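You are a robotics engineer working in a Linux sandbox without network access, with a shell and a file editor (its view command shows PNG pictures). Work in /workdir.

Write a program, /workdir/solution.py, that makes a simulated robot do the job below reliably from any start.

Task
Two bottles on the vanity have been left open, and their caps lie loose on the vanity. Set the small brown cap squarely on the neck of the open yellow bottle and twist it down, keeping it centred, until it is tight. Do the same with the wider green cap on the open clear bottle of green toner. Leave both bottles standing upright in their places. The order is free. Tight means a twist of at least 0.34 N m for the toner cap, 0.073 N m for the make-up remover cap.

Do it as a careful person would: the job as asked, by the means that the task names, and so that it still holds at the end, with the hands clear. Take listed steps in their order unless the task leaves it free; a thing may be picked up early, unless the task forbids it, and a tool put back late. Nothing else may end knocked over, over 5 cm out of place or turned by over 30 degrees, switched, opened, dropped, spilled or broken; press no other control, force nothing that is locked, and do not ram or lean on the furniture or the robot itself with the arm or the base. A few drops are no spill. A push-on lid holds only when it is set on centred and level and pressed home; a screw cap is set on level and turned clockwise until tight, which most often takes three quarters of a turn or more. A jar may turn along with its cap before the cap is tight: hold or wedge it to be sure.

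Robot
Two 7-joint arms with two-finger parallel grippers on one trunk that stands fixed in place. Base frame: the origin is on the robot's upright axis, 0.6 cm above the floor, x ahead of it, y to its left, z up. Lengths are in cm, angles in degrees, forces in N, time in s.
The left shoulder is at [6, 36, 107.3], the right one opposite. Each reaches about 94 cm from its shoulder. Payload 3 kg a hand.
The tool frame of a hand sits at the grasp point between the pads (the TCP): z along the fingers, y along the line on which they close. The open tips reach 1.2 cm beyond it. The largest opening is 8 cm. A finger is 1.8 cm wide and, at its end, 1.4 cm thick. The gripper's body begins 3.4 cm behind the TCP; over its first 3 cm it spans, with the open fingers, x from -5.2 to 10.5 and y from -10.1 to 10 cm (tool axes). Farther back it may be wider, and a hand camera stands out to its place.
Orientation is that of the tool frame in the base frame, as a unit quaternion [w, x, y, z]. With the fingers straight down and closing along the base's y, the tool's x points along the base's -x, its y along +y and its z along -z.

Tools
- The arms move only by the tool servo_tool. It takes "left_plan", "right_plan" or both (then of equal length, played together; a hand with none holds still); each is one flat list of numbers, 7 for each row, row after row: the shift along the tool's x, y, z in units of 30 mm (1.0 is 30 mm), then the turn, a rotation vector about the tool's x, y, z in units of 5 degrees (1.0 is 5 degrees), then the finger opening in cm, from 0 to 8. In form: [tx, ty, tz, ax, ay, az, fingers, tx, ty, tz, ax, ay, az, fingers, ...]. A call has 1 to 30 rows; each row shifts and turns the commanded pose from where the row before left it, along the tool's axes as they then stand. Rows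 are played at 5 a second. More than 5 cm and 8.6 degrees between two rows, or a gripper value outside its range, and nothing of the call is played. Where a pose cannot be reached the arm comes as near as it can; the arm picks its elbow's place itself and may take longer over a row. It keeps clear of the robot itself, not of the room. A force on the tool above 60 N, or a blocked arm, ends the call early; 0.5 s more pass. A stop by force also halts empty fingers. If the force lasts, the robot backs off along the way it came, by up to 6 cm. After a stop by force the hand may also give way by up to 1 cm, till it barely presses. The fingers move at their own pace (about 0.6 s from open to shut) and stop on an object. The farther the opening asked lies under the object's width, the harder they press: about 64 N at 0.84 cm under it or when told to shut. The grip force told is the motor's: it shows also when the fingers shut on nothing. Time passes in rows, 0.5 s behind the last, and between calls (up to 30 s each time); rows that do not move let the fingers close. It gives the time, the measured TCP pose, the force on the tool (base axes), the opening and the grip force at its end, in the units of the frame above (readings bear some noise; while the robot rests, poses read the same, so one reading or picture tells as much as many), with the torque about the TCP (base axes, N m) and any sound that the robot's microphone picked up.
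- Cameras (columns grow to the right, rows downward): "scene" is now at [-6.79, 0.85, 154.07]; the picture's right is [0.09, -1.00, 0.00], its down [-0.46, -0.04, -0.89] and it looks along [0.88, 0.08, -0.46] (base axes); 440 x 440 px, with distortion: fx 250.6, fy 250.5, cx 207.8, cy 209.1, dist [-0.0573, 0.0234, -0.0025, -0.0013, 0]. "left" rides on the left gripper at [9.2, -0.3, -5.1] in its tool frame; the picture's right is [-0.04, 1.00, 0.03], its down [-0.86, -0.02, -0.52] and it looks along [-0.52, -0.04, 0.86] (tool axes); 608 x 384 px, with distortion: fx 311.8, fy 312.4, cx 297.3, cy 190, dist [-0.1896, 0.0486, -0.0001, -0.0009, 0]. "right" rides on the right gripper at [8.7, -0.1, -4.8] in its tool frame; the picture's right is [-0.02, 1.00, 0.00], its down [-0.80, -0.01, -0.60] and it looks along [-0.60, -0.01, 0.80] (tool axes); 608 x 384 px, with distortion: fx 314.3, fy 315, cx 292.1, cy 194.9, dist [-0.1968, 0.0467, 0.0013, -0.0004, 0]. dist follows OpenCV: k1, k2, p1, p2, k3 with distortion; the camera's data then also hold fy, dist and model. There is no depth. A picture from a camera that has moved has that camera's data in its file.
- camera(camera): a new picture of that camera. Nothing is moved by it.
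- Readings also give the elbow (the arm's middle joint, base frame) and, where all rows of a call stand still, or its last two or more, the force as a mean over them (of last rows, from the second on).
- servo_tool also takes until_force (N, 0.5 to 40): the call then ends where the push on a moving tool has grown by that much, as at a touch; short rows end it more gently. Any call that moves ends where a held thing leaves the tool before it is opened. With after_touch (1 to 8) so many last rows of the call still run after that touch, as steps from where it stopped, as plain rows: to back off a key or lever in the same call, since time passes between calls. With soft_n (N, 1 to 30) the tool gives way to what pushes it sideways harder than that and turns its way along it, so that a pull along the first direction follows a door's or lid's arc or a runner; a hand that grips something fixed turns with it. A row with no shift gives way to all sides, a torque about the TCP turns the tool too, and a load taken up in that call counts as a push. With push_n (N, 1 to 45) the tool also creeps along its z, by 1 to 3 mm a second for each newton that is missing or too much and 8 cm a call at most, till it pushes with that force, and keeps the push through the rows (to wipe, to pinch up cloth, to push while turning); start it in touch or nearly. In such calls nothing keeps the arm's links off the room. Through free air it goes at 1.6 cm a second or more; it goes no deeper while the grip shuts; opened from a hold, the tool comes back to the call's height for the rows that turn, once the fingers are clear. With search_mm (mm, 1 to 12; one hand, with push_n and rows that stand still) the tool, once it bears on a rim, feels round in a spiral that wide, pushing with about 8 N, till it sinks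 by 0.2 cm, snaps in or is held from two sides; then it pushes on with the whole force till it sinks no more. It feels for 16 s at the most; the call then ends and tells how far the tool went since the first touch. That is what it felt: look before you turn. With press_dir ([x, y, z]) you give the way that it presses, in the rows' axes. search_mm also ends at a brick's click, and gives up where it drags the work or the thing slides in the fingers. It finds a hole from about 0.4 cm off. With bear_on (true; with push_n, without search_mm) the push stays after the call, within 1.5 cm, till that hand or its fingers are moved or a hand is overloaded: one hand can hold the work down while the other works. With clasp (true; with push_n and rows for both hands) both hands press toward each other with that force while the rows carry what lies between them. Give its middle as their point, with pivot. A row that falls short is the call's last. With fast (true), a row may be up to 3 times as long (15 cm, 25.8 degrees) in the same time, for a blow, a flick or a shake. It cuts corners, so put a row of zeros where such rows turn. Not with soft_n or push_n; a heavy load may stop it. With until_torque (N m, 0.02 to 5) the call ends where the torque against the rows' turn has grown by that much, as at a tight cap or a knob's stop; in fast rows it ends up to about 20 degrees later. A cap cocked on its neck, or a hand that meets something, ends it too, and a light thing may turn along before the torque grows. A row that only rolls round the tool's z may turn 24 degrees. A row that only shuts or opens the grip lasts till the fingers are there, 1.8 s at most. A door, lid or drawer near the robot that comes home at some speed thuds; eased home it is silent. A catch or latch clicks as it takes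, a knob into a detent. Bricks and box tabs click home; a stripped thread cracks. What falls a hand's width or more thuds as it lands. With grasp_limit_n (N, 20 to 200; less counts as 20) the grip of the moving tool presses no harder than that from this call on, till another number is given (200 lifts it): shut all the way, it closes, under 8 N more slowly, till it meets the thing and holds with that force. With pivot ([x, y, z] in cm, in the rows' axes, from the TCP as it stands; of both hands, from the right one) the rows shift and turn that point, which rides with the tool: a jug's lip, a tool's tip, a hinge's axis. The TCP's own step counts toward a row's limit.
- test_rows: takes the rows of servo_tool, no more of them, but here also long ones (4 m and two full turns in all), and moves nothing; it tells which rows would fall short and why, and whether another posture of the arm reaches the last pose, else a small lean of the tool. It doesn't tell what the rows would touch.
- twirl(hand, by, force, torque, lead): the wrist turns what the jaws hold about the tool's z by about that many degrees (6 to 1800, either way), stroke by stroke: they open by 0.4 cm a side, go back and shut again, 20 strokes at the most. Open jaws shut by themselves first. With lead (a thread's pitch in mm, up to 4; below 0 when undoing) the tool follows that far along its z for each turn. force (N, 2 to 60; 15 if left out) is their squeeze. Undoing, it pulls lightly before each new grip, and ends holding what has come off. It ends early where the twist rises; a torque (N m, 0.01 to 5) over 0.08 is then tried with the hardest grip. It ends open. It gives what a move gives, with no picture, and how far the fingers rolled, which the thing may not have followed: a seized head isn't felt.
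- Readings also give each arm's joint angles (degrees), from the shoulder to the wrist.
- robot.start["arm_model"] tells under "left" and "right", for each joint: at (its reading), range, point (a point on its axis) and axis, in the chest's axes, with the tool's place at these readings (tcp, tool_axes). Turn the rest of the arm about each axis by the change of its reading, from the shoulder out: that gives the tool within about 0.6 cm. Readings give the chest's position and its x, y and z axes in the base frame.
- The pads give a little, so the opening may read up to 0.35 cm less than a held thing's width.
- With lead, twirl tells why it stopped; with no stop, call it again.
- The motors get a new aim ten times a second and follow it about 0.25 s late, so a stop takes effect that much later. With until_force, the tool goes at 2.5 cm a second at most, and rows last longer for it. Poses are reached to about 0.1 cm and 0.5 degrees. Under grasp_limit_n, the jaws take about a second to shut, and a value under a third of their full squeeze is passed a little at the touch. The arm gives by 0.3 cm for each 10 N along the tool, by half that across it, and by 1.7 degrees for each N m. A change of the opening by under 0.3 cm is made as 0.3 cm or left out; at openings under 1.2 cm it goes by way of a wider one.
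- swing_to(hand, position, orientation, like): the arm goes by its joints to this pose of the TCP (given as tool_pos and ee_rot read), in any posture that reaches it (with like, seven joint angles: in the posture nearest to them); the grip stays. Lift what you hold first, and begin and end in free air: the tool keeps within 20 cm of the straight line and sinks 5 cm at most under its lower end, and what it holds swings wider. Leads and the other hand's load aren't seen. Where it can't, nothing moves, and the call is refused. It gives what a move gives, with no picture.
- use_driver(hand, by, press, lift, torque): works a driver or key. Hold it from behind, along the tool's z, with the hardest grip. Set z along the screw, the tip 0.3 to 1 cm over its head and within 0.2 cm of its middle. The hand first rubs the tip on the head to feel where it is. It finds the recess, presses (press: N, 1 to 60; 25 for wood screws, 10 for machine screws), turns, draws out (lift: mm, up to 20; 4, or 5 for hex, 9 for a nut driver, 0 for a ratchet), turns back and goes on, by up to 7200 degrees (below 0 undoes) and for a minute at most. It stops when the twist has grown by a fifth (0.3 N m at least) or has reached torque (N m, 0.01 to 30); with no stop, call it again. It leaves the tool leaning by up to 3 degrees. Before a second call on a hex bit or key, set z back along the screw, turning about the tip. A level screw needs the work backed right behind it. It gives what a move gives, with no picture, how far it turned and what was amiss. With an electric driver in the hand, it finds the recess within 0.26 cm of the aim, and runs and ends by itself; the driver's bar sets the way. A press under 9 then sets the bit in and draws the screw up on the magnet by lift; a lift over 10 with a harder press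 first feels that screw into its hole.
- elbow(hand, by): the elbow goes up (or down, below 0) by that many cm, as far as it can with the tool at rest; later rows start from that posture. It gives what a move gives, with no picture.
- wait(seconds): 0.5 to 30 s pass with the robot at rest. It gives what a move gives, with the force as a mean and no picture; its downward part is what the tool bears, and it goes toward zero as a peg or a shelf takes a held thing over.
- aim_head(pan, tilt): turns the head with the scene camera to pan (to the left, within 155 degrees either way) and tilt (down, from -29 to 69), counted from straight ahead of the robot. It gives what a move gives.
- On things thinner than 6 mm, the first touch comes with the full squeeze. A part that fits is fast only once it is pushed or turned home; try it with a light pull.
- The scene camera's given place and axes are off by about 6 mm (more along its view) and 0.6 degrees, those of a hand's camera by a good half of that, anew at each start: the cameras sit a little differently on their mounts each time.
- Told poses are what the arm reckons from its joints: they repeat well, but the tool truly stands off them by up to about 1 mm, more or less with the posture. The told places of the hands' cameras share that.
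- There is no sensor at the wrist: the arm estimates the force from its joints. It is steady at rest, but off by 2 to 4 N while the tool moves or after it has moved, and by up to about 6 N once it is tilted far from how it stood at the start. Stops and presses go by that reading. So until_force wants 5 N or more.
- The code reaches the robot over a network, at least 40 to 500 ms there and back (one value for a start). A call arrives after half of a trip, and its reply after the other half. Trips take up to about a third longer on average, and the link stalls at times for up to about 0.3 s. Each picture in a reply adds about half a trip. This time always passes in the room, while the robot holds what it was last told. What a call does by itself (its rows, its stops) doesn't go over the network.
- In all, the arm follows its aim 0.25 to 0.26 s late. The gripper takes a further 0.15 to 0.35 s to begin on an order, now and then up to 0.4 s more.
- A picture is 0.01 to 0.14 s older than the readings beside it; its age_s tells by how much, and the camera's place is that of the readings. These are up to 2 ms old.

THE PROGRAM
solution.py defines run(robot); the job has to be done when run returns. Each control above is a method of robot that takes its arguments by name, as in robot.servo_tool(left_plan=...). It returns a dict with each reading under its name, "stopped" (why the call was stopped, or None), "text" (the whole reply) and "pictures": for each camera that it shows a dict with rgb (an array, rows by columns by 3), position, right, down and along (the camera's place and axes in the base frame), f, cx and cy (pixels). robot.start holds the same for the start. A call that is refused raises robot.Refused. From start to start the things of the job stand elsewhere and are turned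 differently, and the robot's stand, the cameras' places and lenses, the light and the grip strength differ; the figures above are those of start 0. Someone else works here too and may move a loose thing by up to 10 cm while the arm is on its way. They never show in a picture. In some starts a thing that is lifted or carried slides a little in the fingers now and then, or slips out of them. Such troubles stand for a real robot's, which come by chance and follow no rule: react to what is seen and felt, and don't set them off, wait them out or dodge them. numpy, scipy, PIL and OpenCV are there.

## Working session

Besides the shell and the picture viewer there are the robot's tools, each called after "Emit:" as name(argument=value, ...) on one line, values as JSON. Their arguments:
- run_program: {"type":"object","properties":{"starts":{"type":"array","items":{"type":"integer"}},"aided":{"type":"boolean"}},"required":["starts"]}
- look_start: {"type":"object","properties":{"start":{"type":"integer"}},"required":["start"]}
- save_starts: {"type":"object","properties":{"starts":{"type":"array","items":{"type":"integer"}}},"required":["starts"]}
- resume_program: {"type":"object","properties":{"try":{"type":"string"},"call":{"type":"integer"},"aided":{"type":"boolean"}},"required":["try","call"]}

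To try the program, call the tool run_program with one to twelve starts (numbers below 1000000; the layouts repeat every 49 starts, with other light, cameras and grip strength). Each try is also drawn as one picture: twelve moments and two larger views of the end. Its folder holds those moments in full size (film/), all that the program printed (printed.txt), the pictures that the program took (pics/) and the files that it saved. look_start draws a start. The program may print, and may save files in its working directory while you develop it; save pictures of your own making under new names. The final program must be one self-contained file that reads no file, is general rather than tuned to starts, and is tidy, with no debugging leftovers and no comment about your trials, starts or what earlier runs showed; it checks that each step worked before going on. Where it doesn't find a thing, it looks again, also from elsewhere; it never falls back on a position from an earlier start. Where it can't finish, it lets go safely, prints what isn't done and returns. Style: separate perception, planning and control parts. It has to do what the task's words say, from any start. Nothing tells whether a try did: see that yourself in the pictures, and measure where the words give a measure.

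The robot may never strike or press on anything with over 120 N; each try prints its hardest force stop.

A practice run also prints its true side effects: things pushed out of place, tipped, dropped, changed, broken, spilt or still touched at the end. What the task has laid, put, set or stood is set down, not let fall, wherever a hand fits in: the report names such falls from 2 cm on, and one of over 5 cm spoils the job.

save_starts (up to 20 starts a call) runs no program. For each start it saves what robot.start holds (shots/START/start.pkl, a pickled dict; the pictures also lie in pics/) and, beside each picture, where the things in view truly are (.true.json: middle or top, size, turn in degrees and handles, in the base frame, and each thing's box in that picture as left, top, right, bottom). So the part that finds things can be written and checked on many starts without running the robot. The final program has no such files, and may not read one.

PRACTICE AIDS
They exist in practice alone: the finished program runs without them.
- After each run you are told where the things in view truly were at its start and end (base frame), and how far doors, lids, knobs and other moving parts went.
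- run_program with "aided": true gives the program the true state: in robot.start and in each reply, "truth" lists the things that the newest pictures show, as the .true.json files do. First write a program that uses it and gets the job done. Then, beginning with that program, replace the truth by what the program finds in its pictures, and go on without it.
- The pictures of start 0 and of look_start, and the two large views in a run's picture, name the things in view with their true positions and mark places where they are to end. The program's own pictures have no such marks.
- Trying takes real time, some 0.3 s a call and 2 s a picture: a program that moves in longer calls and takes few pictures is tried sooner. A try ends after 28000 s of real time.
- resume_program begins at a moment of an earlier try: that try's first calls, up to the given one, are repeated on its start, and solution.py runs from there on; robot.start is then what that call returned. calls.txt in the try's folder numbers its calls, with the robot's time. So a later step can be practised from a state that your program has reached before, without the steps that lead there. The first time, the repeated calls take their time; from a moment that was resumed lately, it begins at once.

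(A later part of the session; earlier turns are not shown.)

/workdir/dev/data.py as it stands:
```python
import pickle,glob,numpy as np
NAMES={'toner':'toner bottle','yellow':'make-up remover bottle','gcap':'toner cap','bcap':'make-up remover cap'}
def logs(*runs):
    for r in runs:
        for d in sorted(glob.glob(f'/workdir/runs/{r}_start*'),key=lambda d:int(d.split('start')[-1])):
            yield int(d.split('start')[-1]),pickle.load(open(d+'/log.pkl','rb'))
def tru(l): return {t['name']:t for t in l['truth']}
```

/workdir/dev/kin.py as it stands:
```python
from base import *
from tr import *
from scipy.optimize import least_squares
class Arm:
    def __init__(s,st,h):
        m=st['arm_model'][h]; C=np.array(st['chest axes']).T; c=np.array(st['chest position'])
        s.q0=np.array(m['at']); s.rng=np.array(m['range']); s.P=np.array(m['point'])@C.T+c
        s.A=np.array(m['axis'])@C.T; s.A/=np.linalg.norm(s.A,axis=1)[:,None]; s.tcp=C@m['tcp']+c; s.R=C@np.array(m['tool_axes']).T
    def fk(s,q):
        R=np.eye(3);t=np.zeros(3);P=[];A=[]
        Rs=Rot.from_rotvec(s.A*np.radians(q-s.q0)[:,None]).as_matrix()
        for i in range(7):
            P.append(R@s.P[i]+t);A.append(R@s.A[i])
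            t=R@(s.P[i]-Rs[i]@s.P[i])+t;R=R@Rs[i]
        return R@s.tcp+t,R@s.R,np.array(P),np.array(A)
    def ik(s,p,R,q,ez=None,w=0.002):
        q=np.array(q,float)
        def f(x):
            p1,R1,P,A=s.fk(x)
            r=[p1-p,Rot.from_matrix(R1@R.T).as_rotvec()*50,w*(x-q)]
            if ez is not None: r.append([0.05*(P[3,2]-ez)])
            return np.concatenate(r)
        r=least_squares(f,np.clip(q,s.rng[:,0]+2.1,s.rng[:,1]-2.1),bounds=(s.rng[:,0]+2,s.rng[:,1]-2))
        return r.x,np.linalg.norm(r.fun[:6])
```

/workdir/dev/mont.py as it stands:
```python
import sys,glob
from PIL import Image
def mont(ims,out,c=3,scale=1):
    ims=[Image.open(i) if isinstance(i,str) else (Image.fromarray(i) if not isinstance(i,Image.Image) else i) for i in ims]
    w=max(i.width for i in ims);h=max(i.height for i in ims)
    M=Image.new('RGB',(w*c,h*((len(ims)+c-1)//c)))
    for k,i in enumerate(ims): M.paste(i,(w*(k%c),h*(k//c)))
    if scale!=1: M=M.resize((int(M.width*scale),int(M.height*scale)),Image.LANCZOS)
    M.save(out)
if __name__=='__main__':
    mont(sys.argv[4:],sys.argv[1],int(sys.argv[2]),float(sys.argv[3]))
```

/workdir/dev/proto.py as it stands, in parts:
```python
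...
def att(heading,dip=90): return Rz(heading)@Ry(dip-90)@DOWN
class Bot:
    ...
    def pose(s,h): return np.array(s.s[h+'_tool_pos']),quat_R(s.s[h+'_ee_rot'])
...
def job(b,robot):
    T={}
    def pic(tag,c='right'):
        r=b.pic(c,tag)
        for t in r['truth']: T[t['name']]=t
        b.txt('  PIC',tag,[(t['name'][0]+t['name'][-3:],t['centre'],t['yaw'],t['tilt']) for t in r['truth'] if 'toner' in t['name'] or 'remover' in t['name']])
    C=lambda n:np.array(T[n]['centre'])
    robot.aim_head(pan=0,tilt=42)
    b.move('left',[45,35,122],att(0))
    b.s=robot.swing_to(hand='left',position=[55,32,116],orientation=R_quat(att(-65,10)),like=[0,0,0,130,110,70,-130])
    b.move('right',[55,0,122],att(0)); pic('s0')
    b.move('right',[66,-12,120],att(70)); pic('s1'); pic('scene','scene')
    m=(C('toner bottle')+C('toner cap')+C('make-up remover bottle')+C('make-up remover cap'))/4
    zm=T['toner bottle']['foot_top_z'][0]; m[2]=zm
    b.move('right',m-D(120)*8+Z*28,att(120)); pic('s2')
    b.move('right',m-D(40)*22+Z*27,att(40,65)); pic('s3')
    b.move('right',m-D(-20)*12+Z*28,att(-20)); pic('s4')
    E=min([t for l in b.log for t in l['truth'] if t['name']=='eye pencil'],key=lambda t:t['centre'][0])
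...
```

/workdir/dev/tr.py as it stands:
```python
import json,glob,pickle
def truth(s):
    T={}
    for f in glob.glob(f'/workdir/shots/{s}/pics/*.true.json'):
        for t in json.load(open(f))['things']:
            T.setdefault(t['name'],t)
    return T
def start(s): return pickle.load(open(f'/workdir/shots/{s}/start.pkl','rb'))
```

```bash
mkdir -p /workdir/src; cd /workdir/src; cat > a_head.py <<'EOF'
"""Screws the loose caps onto the toner bottle and the make-up remover bottle.

The bottles stand too far back to be capped from above, so the left hand brings each one to
the bare strip of counter before the mat and holds it there, while the right hand sets the cap
on and twists it tight. The left hand then returns the bottle to its place.

Lengths are in cm, angles in degrees, forces in N; all poses are in the robot's base frame.
"""
from dataclasses import dataclass, field, replace

import cv2
import numpy as np
from scipy.ndimage import map_coordinates
from scipy.spatial.transform import Rotation

UP = np.array([0.0, 0.0, 1.0])


# ======================================================================================
# Geometry and the things of the job
# ======================================================================================

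def unit(v):
    return v / np.maximum(np.linalg.norm(v, axis=-1, keepdims=True), 1e-9)


def ramp(x, low, high):
    return np.clip((x - low) / (high - low), 0.0, 1.0)


def direction(heading):
    return np.array([np.cos(np.radians(heading)), np.sin(np.radians(heading)), 0.0])


def at_height(point, z):
    return np.array([point[0], point[1], z])


def flat_distance(a, b):
    return np.linalg.norm((a - b)[..., :2], axis=-1)


def attitude(heading, dip=90.0):
    """Tool axes with the fingers dipping below the level toward a heading, the camera below them."""
    turn = Rotation.from_euler("ZY", [heading, dip - 90.0], degrees=True)
    return turn.as_matrix() @ np.diag([-1.0, 1.0, -1.0])


@dataclass(frozen=True)
class Part:
    """A convex, evenly coloured body of revolution, given as (height, radius) pairs."""
    colour: str
    profile: tuple
    blur: float = 1.0       # how uncertain its outline is, against that of an opaque part


@dataclass(frozen=True)
class Shape:
    name: str
    radius: float
    height: float
    parts: tuple            # the most conspicuous part comes first


TONER = Shape("toner bottle", 2.15, 16.8, (
    Part("green", ((0.3, 2.05), (4.7, 2.05)), blur=5.0),
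    Part("green", ((12.8, 2.0), (13.1, 2.0)))))
REMOVER = Shape("make-up remover bottle", 2.2, 15.2, (
    Part("yellow", ((0.0, 2.1), (0.3, 2.2), (10.3, 2.2), (11.5, 1.95), (12.3, 1.6), (13.0, 0.9))),
    Part("yellow", ((13.0, 0.8), (14.3, 0.8)))))
GREEN_CAP = Shape("green cap", 2.0, 3.0, (Part("green", ((0.0, 2.0), (3.0, 2.0))),))
BROWN_CAP = Shape("brown cap", 1.25, 2.4, (Part("brown", ((0.0, 1.25), (2.4, 1.25))),))
SHAPES = (REMOVER, TONER, GREEN_CAP, BROWN_CAP)


@dataclass(frozen=True)
class Thing:
    """A shape in the room: the middle of its underside, and the level part of its axis."""
    shape: Shape
    foot: np.ndarray
    lean: np.ndarray = field(default_factory=lambda: np.zeros(2))

    @property
    def axes(self):
        return Rotation.from_rotvec([-self.lean[1], self.lean[0], 0.0]).as_matrix()

    @property
    def tilt(self):
        return np.degrees(np.linalg.norm(self.lean))

    def point(self, height):
        return self.foot + self.axes[:, 2] * height


EOF
cat > b_see.py <<'EOF'
# ======================================================================================
# Perception
# ======================================================================================

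def colour_cast(rgb):
    """Log red/green and blue/green of the commonest bright colour, which in this room is white."""
    pixels = cv2.blur(rgb, (3, 3))[::3, ::3].reshape(-1, 3) + 1.0
    pixels = pixels[pixels.max(axis=1) < 250]
    pixels = pixels[pixels.sum(axis=1) >= np.median(pixels.sum(axis=1))]
    chroma = np.log(pixels[:, [0, 2]] / pixels[:, [1]])
    counts, edges, _ = np.histogram2d(*chroma.T, 100, [[-0.5, 0.5]] * 2)
    peak = np.unravel_index(cv2.GaussianBlur(counts, (0, 0), 1.5).argmax(), counts.shape)
    return edges[list(peak)] + 0.005


def sample(image, pixels):
    return map_coordinates(image, [pixels[..., 1], pixels[..., 0]], order=1, mode="nearest")


class View:
    """One white-balanced picture with its camera model."""

    def __init__(self, camera, picture, cast):
        self.camera = camera
        self.position = np.array(picture["position"], float)
        axes = np.array([picture["right"], picture["down"], picture["along"]], float)
        left, _, right = np.linalg.svd(axes)
        self.axes = left @ right
        self.focal = np.array([picture["f"], picture.get("fy", picture["f"])])
        self.centre = np.array([picture["cx"], picture["cy"]])
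        self.distortion = np.array(picture.get("dist", np.zeros(5)), float)
        rgb = (picture["rgb"] + 1.0) / np.exp([cast[0], 0.0, cast[1]])
        self.rgb = (rgb / np.percentile(rgb[..., 1], 75)).astype(np.float32)
        self.masks = {}

    def project(self, points, mount):
        """Pixels of points; mount corrects the camera's place and turn, in its own axes."""
        local = (points - self.position) @ self.axes.T
        local = local + mount[:3] + np.cross(mount[3:], local)
        depth = np.maximum(local[..., 2], 1e-3)
        x, y = np.clip(local[..., 0] / depth, -3, 3), np.clip(local[..., 1] / depth, -3, 3)
        k1, k2, p1, p2, k3 = self.distortion
        r2 = x * x + y * y
        radial = 1 + r2 * (k1 + r2 * (k2 + r2 * k3))
        column = x * radial + 2 * p1 * x * y + p2 * (r2 + 2 * x * x)
        row = y * radial + p1 * (r2 + 2 * y * y) + 2 * p2 * x * y
        return np.stack([column, row], axis=-1) * self.focal + self.centre

    def shows(self, pixels):
        size = np.array(self.rgb.shape[1::-1])
        return np.all((pixels > 3) & (pixels < size - 4), axis=-1)

    def mask(self, colour):
        """How much each pixel looks like the named colour, from 0 to 1."""
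        if colour not in self.masks:
            rgb = cv2.GaussianBlur(self.rgb, (0, 0), 2.5 if colour == "tan" else 0.9)
            level = rgb[..., 1]
            red, blue = np.log(rgb[..., 0] / level), np.log(rgb[..., 2] / level)
            if colour == "green":
                mask = ramp(-red, 0.06, 0.18) * ramp(-blue, -0.04, 0.03)
            elif colour == "yellow":
                mask = ramp(-blue, 0.33, 0.6) * ramp(abs(red - 0.12), 0.3, 0.2)
            elif colour == "brown":
                mask = ramp(level, 0.58, 0.44) * ramp(red - blue, 0.1, 0.22) * ramp(red, 0.55, 0.42)
                mask *= ramp(red, 0.0, 0.06)
            elif colour == "tan":
                mask = ramp(red - blue, 0.08, 0.17) * ramp(red - blue, 0.6, 0.45)
            else:
                mask = ramp(np.hypot(red, blue), 0.12, 0.07) * ramp(level, 0.5, 0.65)
            self.masks[colour] = mask
        return self.masks[colour]


def surface_points(part):
    angles = np.linspace(0, 2 * np.pi, 72, endpoint=False)
    return np.array([(r * np.cos(a), r * np.sin(a), h) for h, r in part.profile for a in angles])


def outline(points, pixels, count=64):
    """Evenly spaced points on the silhouette of a convex body, and its outward normals there."""
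    loop = cv2.convexHull(pixels.astype(np.float32), returnPoints=False)[:, 0]
    loop = np.append(loop, loop[0])
    sides = np.diff(pixels[loop], axis=0)
    along = np.append(0, np.cumsum(np.linalg.norm(sides, axis=1)))
    marks = (np.arange(count) + 0.5) / count * along[-1]
    tangents = unit(sides[np.maximum(np.searchsorted(along, marks) - 1, 0)])
    rim = np.stack([np.interp(marks, along, points[loop, i]) for i in range(3)], axis=1)
    return rim, tangents[:, ::-1] * [1, -1]


def nearest_edges(view, colour, pixels, normals, reach):
    """Where the colour ends along each normal, and whether it does so within reach pixels."""
    step, side = 0.5, 3
    offsets = np.arange(-reach - side * step, reach + (side + 0.5) * step, step)
    tangents = normals[:, ::-1] * [1, -1]
    grid = (pixels[:, None, None] + normals[:, None, None] * offsets[:, None, None]
            + tangents[:, None, None] * np.array([-1.0, 0.0, 1.0])[:, None])
    rgb = np.stack([sample(view.rgb[..., i], grid).mean(axis=2) for i in range(3)], axis=-1)
    mask = sample(view.mask(colour), grid).mean(axis=2)
    slope = np.linalg.norm(np.gradient(cv2.GaussianBlur(rgb, (5, 1), 1.0), axis=1), axis=-1)
    drop = np.maximum(mask[:, :-2 * side] - mask[:, 2 * side:], 0)
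    score = slope[:, side:-side] * np.sqrt(drop) * (1 - 0.4 * (offsets[side:-side] / reach) ** 2)
    rows, best = np.arange(len(pixels))[:, None], score.argmax(axis=1)[:, None]
    window = best + side + np.arange(-2, 3)
    weights = slope[rows, window] ** 4 + 1e-12
    shift = (weights * offsets[window]).sum(axis=1) / weights.sum(axis=1)
    return pixels + normals * shift[:, None], drop[rows, best][:, 0] > 0.2


class Vision:
    """Finds things by colour and fits their outlines over several views.

    The fits also refine how the hand cameras sit on their mounts and how large the things are.
    """
    CAMERAS = ("left", "right")

    def __init__(self):
        mount = [0.25, 0.25, 0.35] + [np.radians(0.35)] * 3
        spread = np.array(mount * len(self.CAMERAS) + [0.03, 0.03] * len(SHAPES))
        self.state = np.zeros(len(spread))
        self.information = np.diag(spread ** -2.0)
        self.casts = {camera: [] for camera in self.CAMERAS}

    def view(self, camera, picture):
        self.casts[camera].append(colour_cast(picture["rgb"]))
        return View(camera, picture, np.median(self.casts[camera], axis=0))

    def _mount_slots(self, view):
        return 6 * self.CAMERAS.index(view.camera) + np.arange(6)

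    def _size_slots(self, shape):
        return 6 * len(self.CAMERAS) + 2 * SHAPES.index(shape) + np.arange(2)

    def project(self, view, points):
        return view.project(points, self.state[self._mount_slots(view)])

    def height(self, shape):
        return shape.height * (1 + self.state[self._size_slots(shape)[1]])

    def likeness(self, shape, feet, views):
        """For each foot, how well the views show the shape's colour there and not around it."""
        part = shape.parts[0]
        low, high = part.profile[0][0], part.profile[-1][0]
        r = shape.radius
        levels = low + (high - low) * np.array([0.12, 0.5, 0.88])
        inside = [(side * 0.5 * r, 0, h) for h in levels for side in (-1, 1)]
        outside = [(side * (r + 0.8), 0, h) for h in levels[::2] for side in (-1, 1)]
        outside += [(0, r + 0.6, low - 0.6), (0, -r - 0.6, high + 0.6)]
        total, seen = np.zeros(len(feet)), np.zeros(len(feet))
        for view in views:
            toward = unit((view.position - feet) * [1, 1, 0])
            frames = np.stack([np.cross(toward, UP), toward, np.broadcast_to(UP, feet.shape)], axis=1)
            pixels = self.project(view, feet[:, None] + np.array(inside + outside) @ frames)
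            values = sample(view.mask(part.colour), pixels)
            shown = view.shows(pixels[:, :len(inside)]).mean(axis=1) > 0.6
            total += shown * (values[:, :len(inside)].mean(axis=1) - values[:, len(inside):].mean(axis=1))
            seen += shown
        return total / (seen + 0.5)

    def candidates(self, shape, feet, views, count=4):
        """The likeliest distinct places of the shape among the feet."""
        scores = self.likeness(shape, feet, views)
        for _ in range(count):
            if scores.max() < 0.15:
                return
            foot = feet[scores.argmax()]
            scores[flat_distance(feet, foot) < 2 * shape.radius] = 0
            yield Thing(shape, foot)

    @staticmethod
    def _pixels(view, shape, points, values):
        mount, (wider, taller), foot, lean = np.split(values, [6, 8, 11])
        scaled = points * [1 + wider, 1 + wider, 1 + taller]
        return view.project(foot + scaled @ Thing(shape, foot, lean).axes.T, mount)

    def _match(self, view, shape, part, values, reach):
        """Compares a part's outline with a view: weighted Jacobian, weighted misses, and the
        shares of the outline that lie in the picture and that were found in it."""
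        points = surface_points(part)
        rim, normals = outline(points, self._pixels(view, shape, points, values))
        pixels = self._pixels(view, shape, rim, values)
        edges, found = nearest_edges(view, part.colour, pixels, normals, reach)
        shown = view.shows(pixels)
        found &= shown
        misses = ((edges - pixels) * normals).sum(axis=1)
        jacobian = np.stack([((self._pixels(view, shape, rim, values + nudge) - pixels) * normals).sum(axis=1)
                             for nudge in 1e-5 * np.eye(len(values))], axis=1) / 1e-5
        weights = found / np.sqrt(1 + (4 * misses / reach) ** 2) / part.blur
        return jacobian * weights[:, None], misses * weights, shown.mean(), (found & (abs(misses) < 1.3)).mean()

    def fit(self, things, views, spread=(2.0, 2.0, 2.0), lean=1e-4, reach=10.0, learn=False):
        """Moves the things till their outlines match the views.

        spread and lean tell how far their feet (cm) and axes (rad) may be off. Returns the things
        and, for each thing and view, the share of its outline that the view confirms.
        """
        shared = len(self.state)
        prior = np.concatenate([self.state] + [np.append(t.foot, t.lean) for t in things])
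        stiffness = np.diag(np.append(np.zeros(shared), np.tile([*spread, lean, lean], len(things)) ** -2.0))
        stiffness[:shared, :shared] = self.information
        values = prior.copy()
        for span in np.append(np.geomspace(reach, 2.5, 5).round(), [2.5, 2.5]):
            normal, gradient = stiffness.copy(), stiffness @ (prior - values)
            support = np.zeros((len(things), len(views)))
            for i, thing in enumerate(things):
                for j, view in enumerate(views):
                    slots = np.concatenate([self._mount_slots(view), self._size_slots(thing.shape),
                                            shared + 5 * i + np.arange(5)])
                    parts = thing.shape.parts
                    for part in parts:
                        jacobian, misses, _, found = self._match(view, thing.shape, part, values[slots], span)
                        normal[np.ix_(slots, slots)] += jacobian.T @ jacobian
                        gradient[slots] += jacobian.T @ misses
                        support[i, j] += found / part.blur / sum(1 / p.blur for p in parts)
            values += np.linalg.solve(normal, gradient)
        if learn:
            self.state = values[:shared]
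            self.information = np.linalg.inv(np.linalg.inv(normal)[:shared, :shared])
        poses = values[shared:].reshape(-1, 5)
        return [Thing(t.shape, pose[:3], pose[3:]) for t, pose in zip(things, poses)], support


def grid(centre, half_widths, step):
    """Points that fill a box."""
    ticks = [c + np.arange(-round(h / step), round(h / step) + 1) * step for c, h in zip(centre, half_widths)]
    return np.stack(np.meshgrid(*ticks, indexing="ij"), axis=-1).reshape(-1, 3)


EOF
cd ../dev; cat > see.py <<'EOF'
exec(open('/workdir/src/a_head.py').read()); exec(open('/workdir/src/b_see.py').read())
from data import *
np.set_printoptions(suppress=True,precision=2,linewidth=200)
TN={TONER:'toner bottle',REMOVER:'make-up remover bottle',GREEN_CAP:'toner cap',BROWN_CAP:'make-up remover cap'}
def tfoot(T,sh):
    t=T[TN[sh]]; return np.array([*t['centre'][:2],(t['centre'][2]+sum(t['foot_top_z']))/3-t['size'][2]/2])
def draw(V,view,things,sc=4,pad=14,size=None):
    allp=[];E=[]
    for t in things:
        vals=np.concatenate([V.state[V._mount_slots(view)],V.state[V._size_slots(t.shape)],t.foot,t.lean])
        for part in t.shape.parts:
            pts=surface_points(part); rim,n=outline(pts,V._pixels(view,t.shape,pts,vals)); px=V._pixels(view,t.shape,rim,vals)
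            e,f=nearest_edges(view,part.colour,px,n,2.5); allp.append(px); E.append(e[f&view.shows(px)])
    P=np.concatenate(allp); Pc=np.clip(P,0,[607,383]); lo=np.maximum(Pc.min(0)-pad,0).astype(int); hi=np.minimum(Pc.max(0)+pad,[608,384]).astype(int)
    if size: sc=size/max(hi-lo)
    im=np.clip(view.rgb[lo[1]:hi[1],lo[0]:hi[0]]*200,0,255).astype(np.uint8); im=cv2.resize(im,None,fx=sc,fy=sc,interpolation=cv2.INTER_CUBIC)
    for Q,c in ((P,(255,0,0)),(np.concatenate(E),(0,60,255))):
        for q in Q: cv2.circle(im,tuple(int(x) for x in ((q-lo+.5)*sc-.5).round()),1,c,-1)
    return im
EOF
cat > t1.py <<'EOF'
from see import *
import time
for s,L in logs('010','011'):
    if s==13: continue
    t0=time.time()
    T={}
    for l in L[:6]: T.update(tru(l))
    V=Vision(); views=[V.view('right',l['pic']) for l in L[:6] if l['cam']=='right']
    things=[]
    feet=grid([75,0,86],[25,35,8],1.0)
    for sh in SHAPES:
        res=[V.fit([c],views) for c in V.candidates(sh,feet,views)]
        sc=[np.sort(r[1][0])[-2:].mean() for r in res]
        t=res[int(np.argmax(sc))][0][0]; things.append(t)
        if sh is REMOVER: feet=grid([75,0,t.foot[2]],[28,35,0],.5)
        print(s,sh.name[:6],np.array(sc),end=' | ')
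    things,sup=V.fit(things,views,learn=True)
    print('\n    ',*[(t.foot-tfoot(T,t.shape)) for t in things],V.state[6:9],V.state[12:],round(time.time()-t0))
EOF
python3 t1.py
```

```text
1 make-u [0.15 0.11 0.25 0.26] | 1 toner  [0.06 0.12 0.02 0.12] | 1 green  [1.   0.34 0.2  1.  ] | 1 brown  [0.29 0.37 0.45 0.6 ] | 
     [ 0.65  4.63 -3.78] [-0.47  0.94 -3.6 ] [ 0.05 -0.05  0.09] [ 0.04 -0.02  0.03] [ 0.08  0.23 -0.04] [ 0.06 -0.01  0.05  0.   -0.02 -0.04 -0.04 -0.  ] 4
2 make-u [0.68 0.39 0.52 0.25] | 2 toner  [0.1  0.42 0.02 0.03] | 2 green  [1.   0.48 0.2  0.17] | 2 brown  [0.94 0.24 0.56 0.3 ] | 
     [ 0.2  -0.02  0.14] [0.12 0.03 0.81] [-0.03 -0.08 -0.  ] [ 0.06 -0.17 -0.09] [-0.25 -0.31 -0.11] [-0.01  0.03 -0.01  0.01 -0.01 -0.04 -0.03 -0.  ] 3
3 make-u [0.58 0.59 0.38 0.34] | 3 toner  [0.1  0.52 0.03 0.05] | 3 green  [1.   0.54 0.23 0.16] | 3 brown  [0.91 0.55 0.39 0.56] | 
     [ 0.03 -0.14  0.08] [ 0.03 -0.12  0.8 ] [ 0.04 -0.06  0.1 ] [ 0.01 -0.08 -0.06] [ 0.22 -0.48  0.38] [-0.02  0.03 -0.02 -0.   -0.01 -0.04 -0.02 -0.01] 3
4 make-u [0.66 0.17 0.32 0.36] | 4 toner  [0.07 0.57 0.02] | 4 green  [1.   0.42 0.17 0.2 ] | 4 brown  [0.88 0.57 0.34 0.47] | 
     [-0.03  0.05  0.25] [-0.04  0.04  0.99] [-0.05  0.01  0.18] [0.05 0.02 0.05] [-0.37 -0.5  -0.57] [ 0.    0.01 -0.02 -0.01 -0.01 -0.04 -0.   -0.01] 3
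5 make-u [0.62 0.29 0.59 0.53] | 5 toner  [0.1  0.54 0.02 0.06] | 5 green  [1.   0.55 0.19 0.37] | 5 brown  [0.9  0.5  0.56 0.42] | 
     [-0.07 -0.02  0.07] [-0.05 -0.01  0.77] [ 0.02 -0.04  0.05] [ 0.05  0.02 -0.12] [-0.03  0.22 -0.16] [ 0.    0.02 -0.02 -0.   -0.01 -0.04 -0.02  0.01] 3
6 make-u [0.73 0.52 0.58 0.68] | 6 toner  [0.21 0.43 0.03 0.02] | 6 green  [1.   0.65 0.2  0.25] | 6 brown  [0.95 0.64 0.56 0.47] | 
     [ 0.17 -0.05  0.34] [0.09 0.07 0.93] [-0.01 -0.04  0.07] [ 0.02 -0.07  0.05] [-0.02  0.19  0.77] [-0.02 -0.   -0.01  0.01 -0.01 -0.04 -0.03 -0.  ] 3
7 make-u [0.64 0.47 0.3  0.14] | 7 toner  [0.1  0.59 0.04 0.05] | 7 green  [1.   0.7  0.16 0.23] | 7 brown  [0.89 0.63 0.45 0.42] | 
     [ 0.02 -0.08  0.19] [ 0.07 -0.08  0.86] [-0.06 -0.02  0.04] [-0.05  0.01  0.02] [ 0.2   0.11 -0.01] [ 0.01  0.02 -0.02  0.   -0.01 -0.04 -0.02 -0.01] 3
8 make-u [0.57 0.16 0.33 0.39] | 8 toner  [0.65 0.12 0.02 0.02] | 8 green  [1.   0.75 0.15 0.16] | 8 brown  [0.95 0.48 0.45 0.43] | 
     [ 0.03 -0.03 -0.14] [-0.02  0.05  0.69] [ 0.07 -0.04 -0.13] [ 0.09 -0.02 -0.24] [-0.36 -0.09  0.32] [-0.    0.02 -0.02 -0.01 -0.01 -0.04 -0.02  0.01] 3
9 make-u [0.61 0.37 0.59 0.25] | 9 toner  [0.11 0.55 0.02 0.02] | 9 green  [1.   0.64 0.16 0.2 ] | 9 brown  [0.9  0.45 0.18 0.43] | 
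     [0.04 0.12 0.29] [0.05 0.01 1.02] [0.08 0.01 0.03] [ 0.13 -0.05  0.03] [ 0.07  0.02 -0.4 ] [ 0.    0.01 -0.01 -0.   -0.01 -0.04 -0.02  0.  ] 3
10 make-u [0.55 0.5  0.36 0.53] | 10 toner  [0.18 0.39 0.03] | 10 green  [1.   0.5  0.17 0.16] | 10 brown  [0.98 0.48 0.52 0.6 ] | 
     [ 0.07  0.05 -0.08] [0.02 0.13 0.51] [-0.11 -0.06 -0.03] [-0.1  -0.15 -0.14] [ 0.18 -0.27  0.56] [ 0.    0.03 -0.01  0.02 -0.01 -0.04 -0.02 -0.01] 3
11 make-u [0.66 0.61 0.47 0.49] | 11 toner  [0.17 0.37 0.01 0.02] | 11 green  [1.   0.45 0.16 0.12] | 11 brown  [1.   0.52 0.41 0.23] | 
     [0.1  0.06 0.22] [ 0.05 -0.01  0.77] [ 0.16 -0.05  0.04] [ 0.21  0.   -0.06] [ 0.32 -0.49  0.23] [-0.01  0.02 -0.01  0.   -0.03 -0.04 -0.04 -0.01] 3
12 make-u [0.53 0.07 0.5  0.32] | 12 toner  [0.11 0.75 0.02] | 12 green  [1.   0.33 0.17 0.21] | 12 brown  [0.91 0.23 0.31 0.43] | 
     [-0.   -0.11  0.11] [-0.03 -0.03  1.  ] [-0.03 -0.1   0.03] [ 0.04 -0.12  0.02] [ 0.34 -0.26 -0.01] [ 0.    0.01 -0.03 -0.01 -0.01 -0.04 -0.02  0.  ] 3
14 make-u [0.71 0.54 0.62 0.67] | 14 toner  [0.13 0.57 0.01 0.02] | 14 green  [1.   0.51 0.16 0.15] | 14 brown  [0.91 0.45 0.54 0.41] | 
     [ 0.03 -0.08  0.19] [ 0.03 -0.08  0.95] [-0.06 -0.04  0.06] [ 0.01 -0.07  0.04] [ 0.19 -0.35  0.05] [ 0.    0.02 -0.02 -0.   -0.01 -0.04 -0.01  0.  ] 3
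17 make-u [0.65 0.38 0.48 0.41] | 17 toner  [0.53 0.12 0.03] | 17 green  [1.   0.59 0.2  0.16] | 17 brown  [1.   0.52 0.34 0.24] | 
     [0.01 0.03 0.21] [0.06 0.03 0.86] [-0.06 -0.02  0.01] [ 0.02 -0.02 -0.04] [-0.02  0.13 -0.83] [-0.01  0.01 -0.02  0.   -0.02 -0.04 -0.03  0.  ] 3
22 make-u [0.64 0.35 0.4  0.55] | 22 toner  [0.1  0.64 0.03] | 22 green  [1.   0.56 0.2  0.15] | 22 brown  [0.93 0.24 0.35 0.41] | 
     [-0.14 -0.01  0.14] [-0.11 -0.03  0.86] [ 0.04  0.11 -0.03] [-0.05  0.09 -0.06] [0.12 0.11 0.68] [-0.01  0.01 -0.03 -0.02 -0.02 -0.04 -0.03 -0.  ] 3
23 make-u [0.55 0.46 0.23 0.16] | 23 toner  [0.11 0.58 0.02] | 23 green  [1.   0.58 0.2  0.18] | 23 brown  [0.95 0.46 0.68 0.43] | 
     [-0.03  0.18 -0.04] [-0.13  0.09  0.77] [-0.23  0.01 -0.13] [-0.13 -0.1  -0.18] [ 0.36 -0.16 -0.45] [ 0.01  0.02 -0.02 -0.   -0.   -0.04 -0.01 -0.  ] 3
26 make-u [0.68 0.69 0.43 0.47] | 26 toner  [0.44 0.07 0.03 0.01] | 26 green  [1.   0.58 0.2  0.13] | 26 brown  [0.92 0.43 0.51 0.46] | 
     [-0.01 -0.03  0.13] [-0.01 -0.08  0.87] [-0.03 -0.02  0.11] [-0.04  0.02 -0.04] [-0.2   0.09 -0.4 ] [-0.02  0.01 -0.02 -0.   -0.01 -0.04 -0.02  0.  ] 3
28 make-u [0.63 0.53 0.43 0.39] | 28 toner  [0.09 0.58 0.04] | 28 green  [1.   0.8  0.23 0.14] | 28 brown  [0.97 0.38 0.48 0.49] | 
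     [0.02 0.07 0.08] [-0.04 -0.02  0.78] [0.   0.01 0.01] [ 0.04  0.05 -0.09] [-0.53 -0.05  0.25] [-0.01  0.01 -0.02 -0.   -0.01 -0.04 -0.02 -0.01] 3
30 make-u [0.74 0.68 0.75 0.2 ] | 30 toner  [0.51 0.1  0.02] | 30 green  [1.   0.61 0.16 0.24] | 30 brown  [0.96 0.41 0.49 0.3 ] | 
     [ 0.13 -0.08  0.01] [0.06 0.07 0.7 ] [-0.12  0.01 -0.14] [-0.06 -0.16 -0.22] [ 0.09 -0.09 -0.13] [-0.01  0.02 -0.01  0.01 -0.01 -0.04 -0.02  0.02] 3
```

```bash
cd /workdir/dev; cat > t2.py <<'EOF'
from see import *
from mont import mont
ims=[]
for s,L in logs('011'):
    if s not in(14,22): continue
    T={}
    for l in L[:6]: T.update(tru(l))
    V=Vision(); views=[V.view('right',l['pic']) for l in L[:7] if l['cam']=='right']+[V.view('left',L[7]['pic'])]
    things=[Thing(sh,tfoot(T,sh)+UP*(.8 if sh is TONER else 0)) for sh in SHAPES]
    things,sup=V.fit(things,views,learn=True)
    print(sup)
    ims+=[draw(V,views[-1],[things[1]],size=450),draw(V,views[3],[things[1]],size=450),draw(V,V.view('left',L[25]['pic']),[things[0]],size=450),draw(V,views[3],[things[0]],size=450)]
    for i,sh in((17,TONER),(35,REMOVER)):
        vs=[V.view('right',L[k]['pic']) for k in(i-1,i,i+1)]
        t,sup=V.fit([Thing(sh,tfoot(tru(L[i]),sh)+UP*(.8 if sh is TONER else 0))],vs); print(sup,t[0].foot-tfoot(tru(L[i]),sh))
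        ims.append(draw(V,vs[1],t,size=450))
W=np.zeros((900,1800,3),np.uint8)
for r in range(2):
    x=0
    for im in ims[6*r:6*r+6]: W[450*r:450*r+im.shape[0],x:x+im.shape[1]]=im[:450]; x+=im.shape[1]
cv2.imwrite('a.png',W[:,:x+60,::-1])
EOF
python3 t2.py
```

```text
[[0.57 0.62 0.53 0.78 0.55 0.63 0.48]
 [0.55 0.57 0.52 0.57 0.56 0.57 0.51]
 [1.   1.   1.   1.   1.   0.52 0.88]
 [0.89 0.91 0.8  0.92 0.86 0.   0.88]]
[[0.69 0.73 0.55]] [-0.04  0.07  1.11]
[[0.26 0.2  0.36]] [ 0.   -0.    0.15]
[[0.5  0.46 0.55 0.7  0.52 0.56 0.45]
 [0.52 0.73 0.57 0.53 0.52 0.58 0.5 ]
 [1.   0.95 1.   1.   1.   0.47 0.11]
 [0.8  0.   0.92 0.94 0.58 0.   0.97]]
[[0.7  0.68 0.49]] [-0.06  0.01  0.85]
[[0.27 0.33 0.28]] [-0.15  0.01 -0.02]
```

View /workdir/dev/a.png

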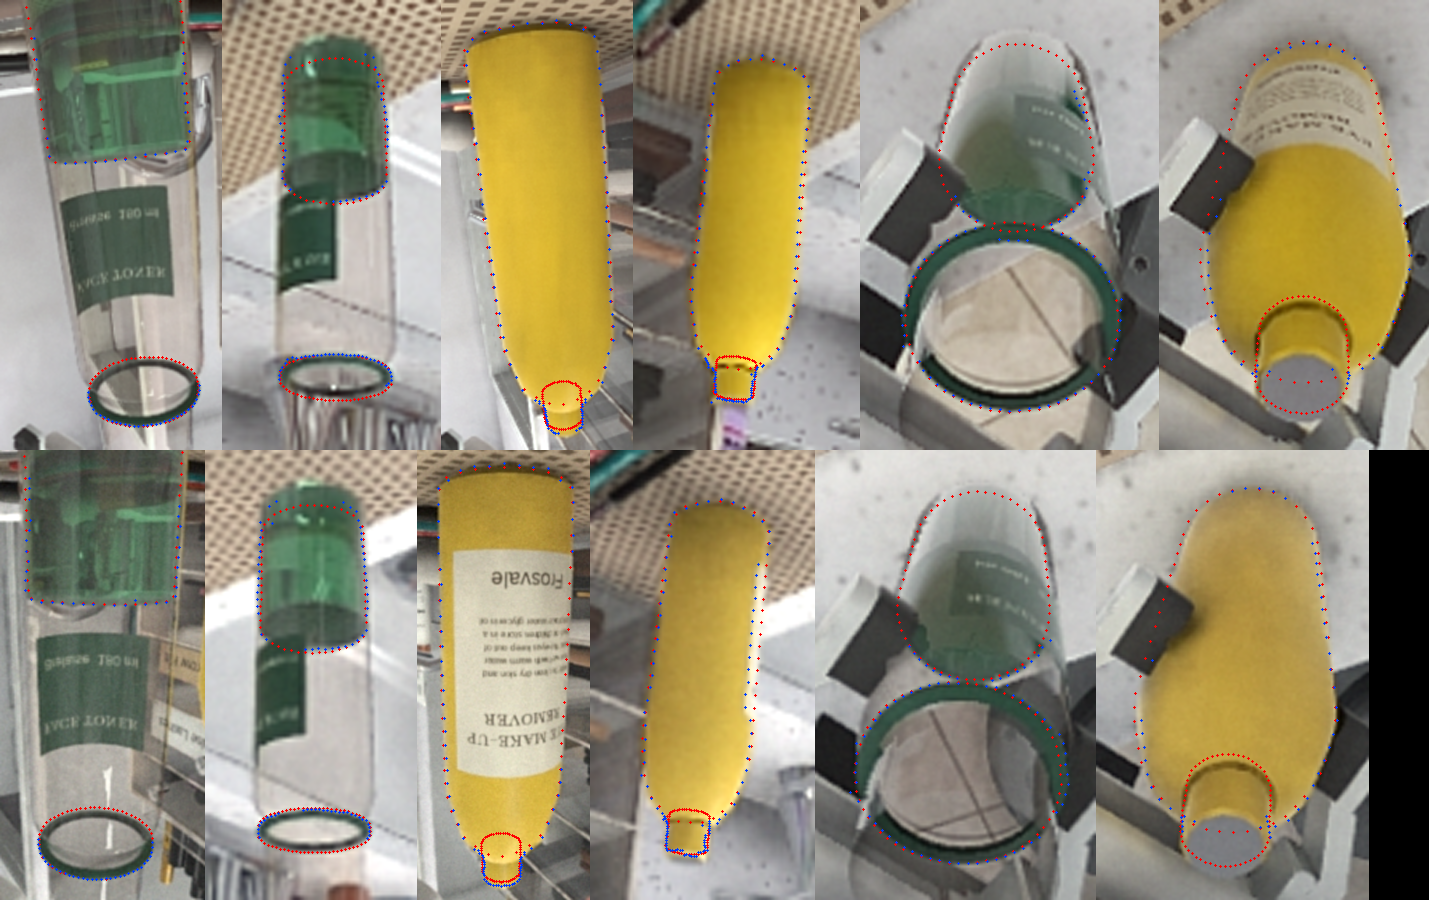

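```bash
cd /workdir/dev; python3 - <<'EOF'
import re
s=open('../src/a_head.py').read()
s=s.replace('''((0.3, 2.05), (4.7, 2.05))''','((0.2, 2.0), (5.5, 2.0))').replace('((12.8, 2.0), (13.1, 2.0))','((13.7, 1.98), (13.9, 1.98))').replace('((0.0, 2.0), (3.0, 2.0))','((0.0, 2.0), (2.8, 2.0), (3.0, 1.8))')
open('../src/a_head.py','w').write(s)
EOF
cat > t3.py <<'EOF'
from see import *
from scipy.optimize import least_squares
D=[]
for s,L in logs('011'):
    if s==13: continue
    T={}
    for l in L[:6]: T.update(tru(l))
    V=Vision(); views=[V.view('right',l['pic']) for l in L[:7] if l['cam']=='right']+[V.view('left',L[7]['pic'])]
    things=[Thing(sh,tfoot(T,sh)) for sh in SHAPES]
    V.information[12:16,12:16]=np.eye(4)*1e10
    things,sup=V.fit(things,views,spread=(.01,.01,.005),learn=True)
    D.append((V,things[0],views+[V.view('left',L[25]['pic']),V.view('right',L[24]['pic'])],1e-4)); D.append((V,things[1],views,1e-4))
    for i,sh in((17,TONER),(35,REMOVER)):
        D.append((V,Thing(sh,tfoot(tru(L[i]),sh)),[V.view('right',L[k]['pic']) for k in(i-1,i,i+1)],.02))
    print(s,V.state[16:]*100)
HS=[9,10,10.8,11.5,12.1,12.6]
def mk(kind,x):
    if kind==0: return (Part('yellow',((0,x[0]),(.3,x[1]),*zip(HS,x[2:8]),(x[8],x[9]))),Part('yellow',((x[8]+.2,x[10]),(x[11],x[10]))),Part('grey',((x[12],x[13]),)))
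    return (Part('green',((x[0],x[1]),(x[2],x[1])),5.),Part('green',((x[3],x[4]),(x[5],x[6]))))
om=View.mask
View.mask=lambda s,c: 1-om(s,'yellow') if c=='grey' else om(s,c)
for kind,sh,x in((0,REMOVER,[2.1,2.2,2.2,2.18,2.08,1.92,1.68,1.35,13,.9,.8,14.5,14.6,.75]),(1,TONER,[.2,2,5.5,13.7,1.98,13.9,1.98])):
    x=np.array(x,float)
    for it in range(5):
        object.__setattr__(sh,'parts',mk(kind,x)); A=[];B=[]
        for n,(V,t,views,lean) in enumerate(D):
            if t.shape.name!=sh.name: continue
            t=V.fit([t],views,spread=(.1,.1,.003),lean=lean,reach=4)[0][0]; D[n]=(V,t,views,lean)
            for v in views:
                vals=np.concatenate([V.state[V._mount_slots(v)],[0,0],t.foot,t.lean])
                for k,part in enumerate(sh.parts):
                    pts=surface_points(part); pp=V._pixels(v,sh,pts,vals); rim,nn=outline(pts,pp); px=V._pixels(v,sh,rim,vals)
                    e,f=nearest_edges(v,part.colour,px,nn,3); f&=v.shows(px); m=((e-px)*nn).sum(1); w=f/np.sqrt(1+m*m)
                    J=[((V._pixels(v,sh,outline(surface_points(mk(kind,x+d)[k]),pp)[0],vals)-px)*nn).sum(1)/1e-4 for d in np.eye(len(x))*1e-4]
                    A.append(np.array(J).T*w[:,None]); B.append(m*w)
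        A=np.concatenate(A);B=np.concatenate(B)
        x+=np.linalg.solve(A.T@A+np.eye(len(x))*300,A.T@B); print(x,np.sqrt((B**2).sum()/(B!=0).sum()))
EOF
python3 t3.py
```

```text
14 [-0.29 -0.02 -1.68 -0.45]
17 [-0.42 -0.87 -2.13 -2.69]
22 [-0.77  1.84 -2.14 -1.98]
23 [ 0.03 -0.34 -0.48 -3.82]
26 [-1.22  3.99 -1.31 -2.45]
28 [-0.37  3.26 -1.74 -3.1 ]
30 [-1.42  0.4  -1.94 -3.01]
[ 2.07  2.19  2.18  2.18  2.11  1.97  1.81  1.46 13.18  1.05  0.81 14.48 14.86  0.68] 0.679797699405315
[ 2.06  2.18  2.18  2.18  2.13  1.98  1.86  1.46 13.29  1.1   0.82 14.47 15.01  0.66] 0.6749925343899683
[ 2.05  2.17  2.17  2.17  2.13  1.98  1.88  1.46 13.38  1.14  0.82 14.46 15.08  0.64] 0.6283482294016313
[ 2.04  2.17  2.16  2.16  2.14  1.98  1.89  1.46 13.43  1.15  0.82 14.46 15.12  0.63] 0.5891672157125318
[ 2.03  2.17  2.16  2.16  2.14  1.98  1.9   1.46 13.46  1.18  0.82 14.46 15.14  0.62] 0.5703708412325746
[ 0.27  1.98  5.61 13.67  1.97 13.89  1.98] 0.5534529410698222
[ 0.28  1.97  5.65 13.65  1.96 13.88  1.98] 0.5286291189475191
[ 0.27  1.95  5.69 13.64  1.95 13.87  1.98] 0.5304539174875741
[ 0.26  1.94  5.71 13.63  1.95 13.87  1.98] 0.5287295531172638
[ 0.25  1.93  5.73 13.63  1.94 13.87  1.99] 0.5278394127094963
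```

```bash
cd /workdir/dev; python3 - <<'EOF'
s=open('../src/a_head.py').read()
i=s.index('@dataclass(frozen=True)\nclass Part'); j=s.index('@dataclass(frozen=True)\nclass Thing')
s=s[:i]+'''@dataclass(frozen=True)
class Part:
    """A convex, evenly coloured body of revolution, given as (height, radius) pairs."""
    colour: str
    profile: tuple
    blur: float = 1.0       # how uncertain its outline is, against that of an opaque part


@dataclass(frozen=True)
class Shape:
    name: str
    radius: float
    height: float
    parts: tuple            # the most conspicuous part comes first
    telltale: int           # the part whose outline identifies the shape ...
    proof: float            # ... and the share of that outline that has to be seen


GREEN_CAP = Shape("green cap", 2.0, 3.0, (
    Part("green", ((0.0, 1.99), (2.8, 1.99), (3.0, 1.8))),), 0, 0.7)
BROWN_CAP = Shape("brown cap", 1.25, 2.4, (
    Part("brown", ((0.0, 1.23), (2.28, 1.23), (2.4, 1.12))),), 0, 0.65)
REMOVER = Shape("make-up remover bottle", 2.2, 15.2, (
    Part("yellow", ((0.0, 2.03), (0.3, 2.17), (10.0, 2.17), (10.8, 2.14), (12.1, 1.9), (13.5, 1.18))),
    Part("yellow", ((13.6, 0.82), (14.45, 0.82), (15.15, 0.66))),
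    Part("grey", ((15.2, 0.61),))), 0, 0.5)
TONER = Shape("toner bottle", 2.15, 16.8, (
    Part("green", ((0.25, 1.93), (5.7, 1.93)), blur=5.0),
    Part("green", ((13.63, 1.95), (13.87, 1.98)))), 1, 0.35)
SHAPES = (GREEN_CAP, REMOVER, TONER, BROWN_CAP)


'''+s[j:]
open('../src/a_head.py','w').write(s)
s=open('../src/b_see.py').read()
s=s.replace('''            elif colour == "brown":''','''            elif colour == "grey":
                mask = ramp(-blue, 0.5, 0.2)
            elif colour == "brown":''')
s=s.replace('[0.03, 0.03]','[0.02, 0.02]')
s=s.replace('''                    parts = thing.shape.parts
                    for part in parts:
                        jacobian, misses, _, found =''','''                    for k, part in enumerate(thing.shape.parts):
                        jacobian, misses, found =''').replace('''                        support[i, j] += found / part.blur / sum(1 / p.blur for p in parts)
''','''                        if k == thing.shape.telltale:
                            support[i, j] = found
''').replace("shown.mean(), (found & (abs(misses) < 1.3)).mean()","(found & (abs(misses) < tolerance)).mean()").replace('''        shown = view.shows(pixels)
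        found &= shown
''','''        found &= view.shows(pixels)
        tolerance = 0.6 + 0.012 * np.ptp(pixels[:, 0])
''').replace('''weighted Jacobian, weighted misses, and the
        shares of the outline that lie in the picture and that were found in it."""''','''weighted Jacobian, weighted misses, and the
        share of the outline that was found."""''')
open('../src/b_see.py','w').write(s)
EOF
cat > t1.py <<'EOF'
from see import *
import time
E=[]
for s,L in logs('010','011'):
    if s==13: continue
    t0=time.time()
    T={}
    for l in L[:6]: T.update(tru(l))
    V=Vision(); views=[V.view('right',l['pic']) for l in L[:6] if l['cam']=='right']
    things=[]
    feet=grid([75,0,86],[25,35,8],1.0)
    print(s,end=' ')
    for sh in SHAPES:
        res=[V.fit([c],views,spread=(1,1,.1 if things else 2)) for c in V.candidates(sh,feet,views)]
        sc=np.array([np.sort(r[1][0])[-3:].mean() for r in res])
        ok=np.array([np.linalg.norm(r[0][0].foot-tfoot(T,sh))<1 for r in res])
        t=res[int(np.argmax(sc))][0][0]; things.append(t)
        feet=grid([75,0,things[0].foot[2]],[28,35,0],.5)
        print(sh.name[:6],np.where(ok)[0],'%.2f %.2f'%(max(sc[ok],default=0),max(sc[~ok],default=0)),end=' | ')
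    things,sup=V.fit(things,views,learn=True)
    E.append([(t.foot-tfoot(T,t.shape)) for t in things]); print(np.abs(E[-1]).max().round(2))
E=np.array(E); print(E.mean(0),E.std(0))
EOF
python3 t1.py
```

```text
1 green  [0] 1.00 0.34 | make-u [0] 0.73 0.16 | toner  [1] 0.52 0.06 | brown  [0] 0.91 0.37 | 0.14
2 green  [0] 1.00 0.53 | make-u [0] 0.94 0.43 | toner  [1] 0.40 0.00 | brown  [0] 0.88 0.34 | 0.17
3 green  [0] 1.00 0.37 | make-u [0 1] 0.78 0.09 | toner  [0] 0.43 0.00 | brown  [0] 0.88 0.36 | 0.16
4 green  [0] 1.00 0.46 | make-u [0 1] 0.89 0.05 | toner  [0] 0.57 0.02 | brown  [0] 0.81 0.41 | 0.21
5 green  [0] 1.00 0.35 | make-u [0] 0.79 0.25 | toner  [1] 0.57 0.18 | brown  [0] 0.82 0.38 | 0.08
6 green  [0] 1.00 0.45 | make-u [0 1] 0.94 0.00 | toner  [1] 0.36 0.10 | brown  [0] 0.91 0.42 | 0.2
7 green  [0] 1.00 0.48 | make-u [0] 0.76 0.26 | toner  [1] 0.60 0.00 | brown  [0] 0.86 0.40 | 0.09
8 green  [0] 1.00 0.38 | make-u [0] 0.77 0.25 | toner  [0] 0.66 0.05 | brown  [0] 0.93 0.34 | 0.25
9 green  [0] 1.00 0.38 | make-u [0 1] 0.77 0.26 | toner  [1] 0.59 0.06 | brown  [0] 0.85 0.38 | 0.16
10 green  [0] 1.00 0.41 | make-u [0 1] 0.82 0.00 | toner  [1] 0.43 0.04 | brown  [0] 0.93 0.34 | 0.21
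11 green  [0] 1.00 0.64 | make-u [0 1] 0.90 0.21 | toner  [0] 0.30 0.03 | brown  [0] 0.98 0.42 | 0.2
12 green  [0] 1.00 0.43 | make-u [0] 0.76 0.29 | toner  [1] 0.77 0.06 | brown  [0] 0.86 0.24 | 0.12
14 green  [0] 1.00 0.34 | make-u [0 2] 0.88 0.35 | toner  [0] 0.57 0.06 | brown  [0] 0.89 0.38 | 0.12
17 green  [0] 1.00 0.45 | make-u [0] 0.77 0.36 | toner  [0] 0.51 0.05 | brown  [0] 0.98 0.41 | 0.07
22 green  [0 2] 1.00 0.35 | make-u [0 1] 0.83 0.10 | toner  [1] 0.66 0.00 | brown  [0] 0.86 0.32 | 0.14
23 green  [0] 1.00 0.48 | make-u [0] 0.75 0.25 | toner  [1] 0.60 0.07 | brown  [0] 0.89 0.48 | 0.2
26 green  [0] 1.00 0.39 | make-u [0 1] 0.84 0.06 | toner  [1] 0.40 0.03 | brown  [0] 0.85 0.42 | 0.14
28 green  [0] 1.00 0.51 | make-u [0 1] 0.76 0.00 | toner  [0] 0.60 0.00 | brown  [0] 0.89 0.41 | 0.09
30 green  [0] 1.00 0.59 | make-u [0 2] 0.95 0.24 | toner  [0] 0.53 0.06 | brown  [0] 0.87 0.37 | 0.17
[[-0.01 -0.03  0.05]
 [ 0.03 -0.    0.02]
 [ 0.   -0.   -0.03]
 [ 0.02 -0.04 -0.02]] [[0.08 0.05 0.08]
 [0.08 0.08 0.11]
 [0.06 0.06 0.11]
 [0.07 0.07 0.09]]
```

```bash
cd /workdir/dev; python3 - <<'EOF'
from kin import *
st=start(0); A=Arm(st,'left'); print(A.rng.T)
p,R,P,Ax=A.fk(A.q0); print(((P-p)@R).round(1))
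G=np.array([truth(s)['toner cap']['centre'] for s in range(36) if 'toner cap' in truth(s)]); print(len(G),G.min(0),G.max(0))
for hd,dip,back in((-65,10,0),(-65,10,8),(-65,18,8),(-55,18,0),(-55,18,8)):
    print(hd,dip,back)
    for x in ((50,55,60,66) if hd==-65 else (74,82,91)):
        o=[]
        for y in(-38,-25,-10,0,10,20,26):
            q,e=A.ik(np.array([x,y,97.])-back*np.array([np.cos(np.radians(hd)),np.sin(np.radians(hd)),0]),att(hd,dip),[0,20,10,120,110,60,-140],w=0.01)
            o.append('%4d%4d%5d%s'%(q[3],q[5],q[6],'!' if e>.3 else ' '))
        print(x,'|'.join(o))
EOF
```

```text
[[-164.  -99. -164.    6. -164.  -33. -209.]
 [ 164.   99.  164.  174.  164.  179.  119.]]
[[ 43.5  10.9  15. ]
 [ 43.5  10.9  15. ]
 [ 54.4  12.1 -14.6]
 [ 46.8  10.3 -17.5]
 [  8.6   1.8 -20.7]
 [  8.6   1.8 -20.7]
 [ -0.    0.  -10. ]]
25 [ 53.8 -10.2  86.6] [63.2  7.8 88.1]
-65 10 0
50   69  20 -160!| 103  33 -174 | 129  45 -167 | 141  53 -161 | 150  62 -157 | 153  69 -154 | 153  74 -153 
55   56  15 -159 |  95  31 -167 | 121  43 -163 | 133  52 -159 | 141  60 -155 | 145  68 -152 | 144  73 -151 
60   39  10 -138 |  86  28 -160 | 113  42 -159 | 125  50 -155 | 132  58 -152 | 136  67 -149 | 135  71 -148 
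66   26  20  -96!|  73  25 -149 | 102  39 -152 | 114  48 -150 | 121  57 -148 | 124  65 -145 | 124  70 -144 
-65 10 8
50   95  32 -162!| 121  41 -174 | 143  52 -164 | 154  60 -159 | 159  68 -155 | 158  75 -154 | 155  80 -153 
55   87  27 -172 | 114  39 -170 | 136  51 -162 | 145  59 -157 | 150  67 -154 | 150  74 -152 | 147  79 -151 
60   78  24 -164 | 106  36 -164 | 128  49 -159 | 137  57 -155 | 141  65 -152 | 141  73 -150 | 139  78 -148 
66   64  20 -151 |  96  34 -157 | 117  47 -154 | 126  55 -151 | 130  64 -148 | 130  72 -146 | 128  77 -145 
-65 18 8
50   91  19 -163 | 117  29 -170 | 141  41 -159 | 152  50 -153 | 158  58 -150 | 159  66 -148 | 156  71 -148 
55   82  16 -161 | 110  27 -164 | 133  40 -157 | 144  49 -152 | 150  57 -148 | 150  66 -147 | 148  71 -146 
60   73  14 -151 | 103  26 -157 | 125  38 -153 | 135  47 -149 | 141  56 -146 | 141  65 -145 | 139  70 -144 
66   61  11 -133 |  93  24 -148 | 115  37 -147 | 125  46 -145 | 130  55 -143 | 130  64 -141 | 128  69 -141 
-55 18 0
74   26   0  -36!|  43   8 -109 |  82  22 -141 |  96  30 -142 | 106  39 -140 | 111  48 -138 | 112  53 -136 
82   26   3  -44!|  26   7  -62!|  60  22 -118 |  77  30 -127 |  88  38 -129 |  93  47 -129 |  94  52 -128 
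91   26   6  -50!|  26  10  -61!|  26  19  -77!|  41  33 -100 |  58  40 -111 |  65  48 -114 |  66  52 -114 
-55 18 8
74   32   4  -88 |  75  16 -146 | 102  29 -149 | 113  37 -146 | 119  46 -143 | 121  54 -140 | 120  59 -138 
82   26   2  -51!|  54  14 -118 |  84  27 -135 |  96  35 -136 | 102  44 -135 | 105  53 -133 | 104  58 -132 
91   26   6  -54!|  26  12  -70!|  58  28 -113 |  72  36 -120 |  79  44 -122 |  81  52 -122 |  80  57 -121 
```

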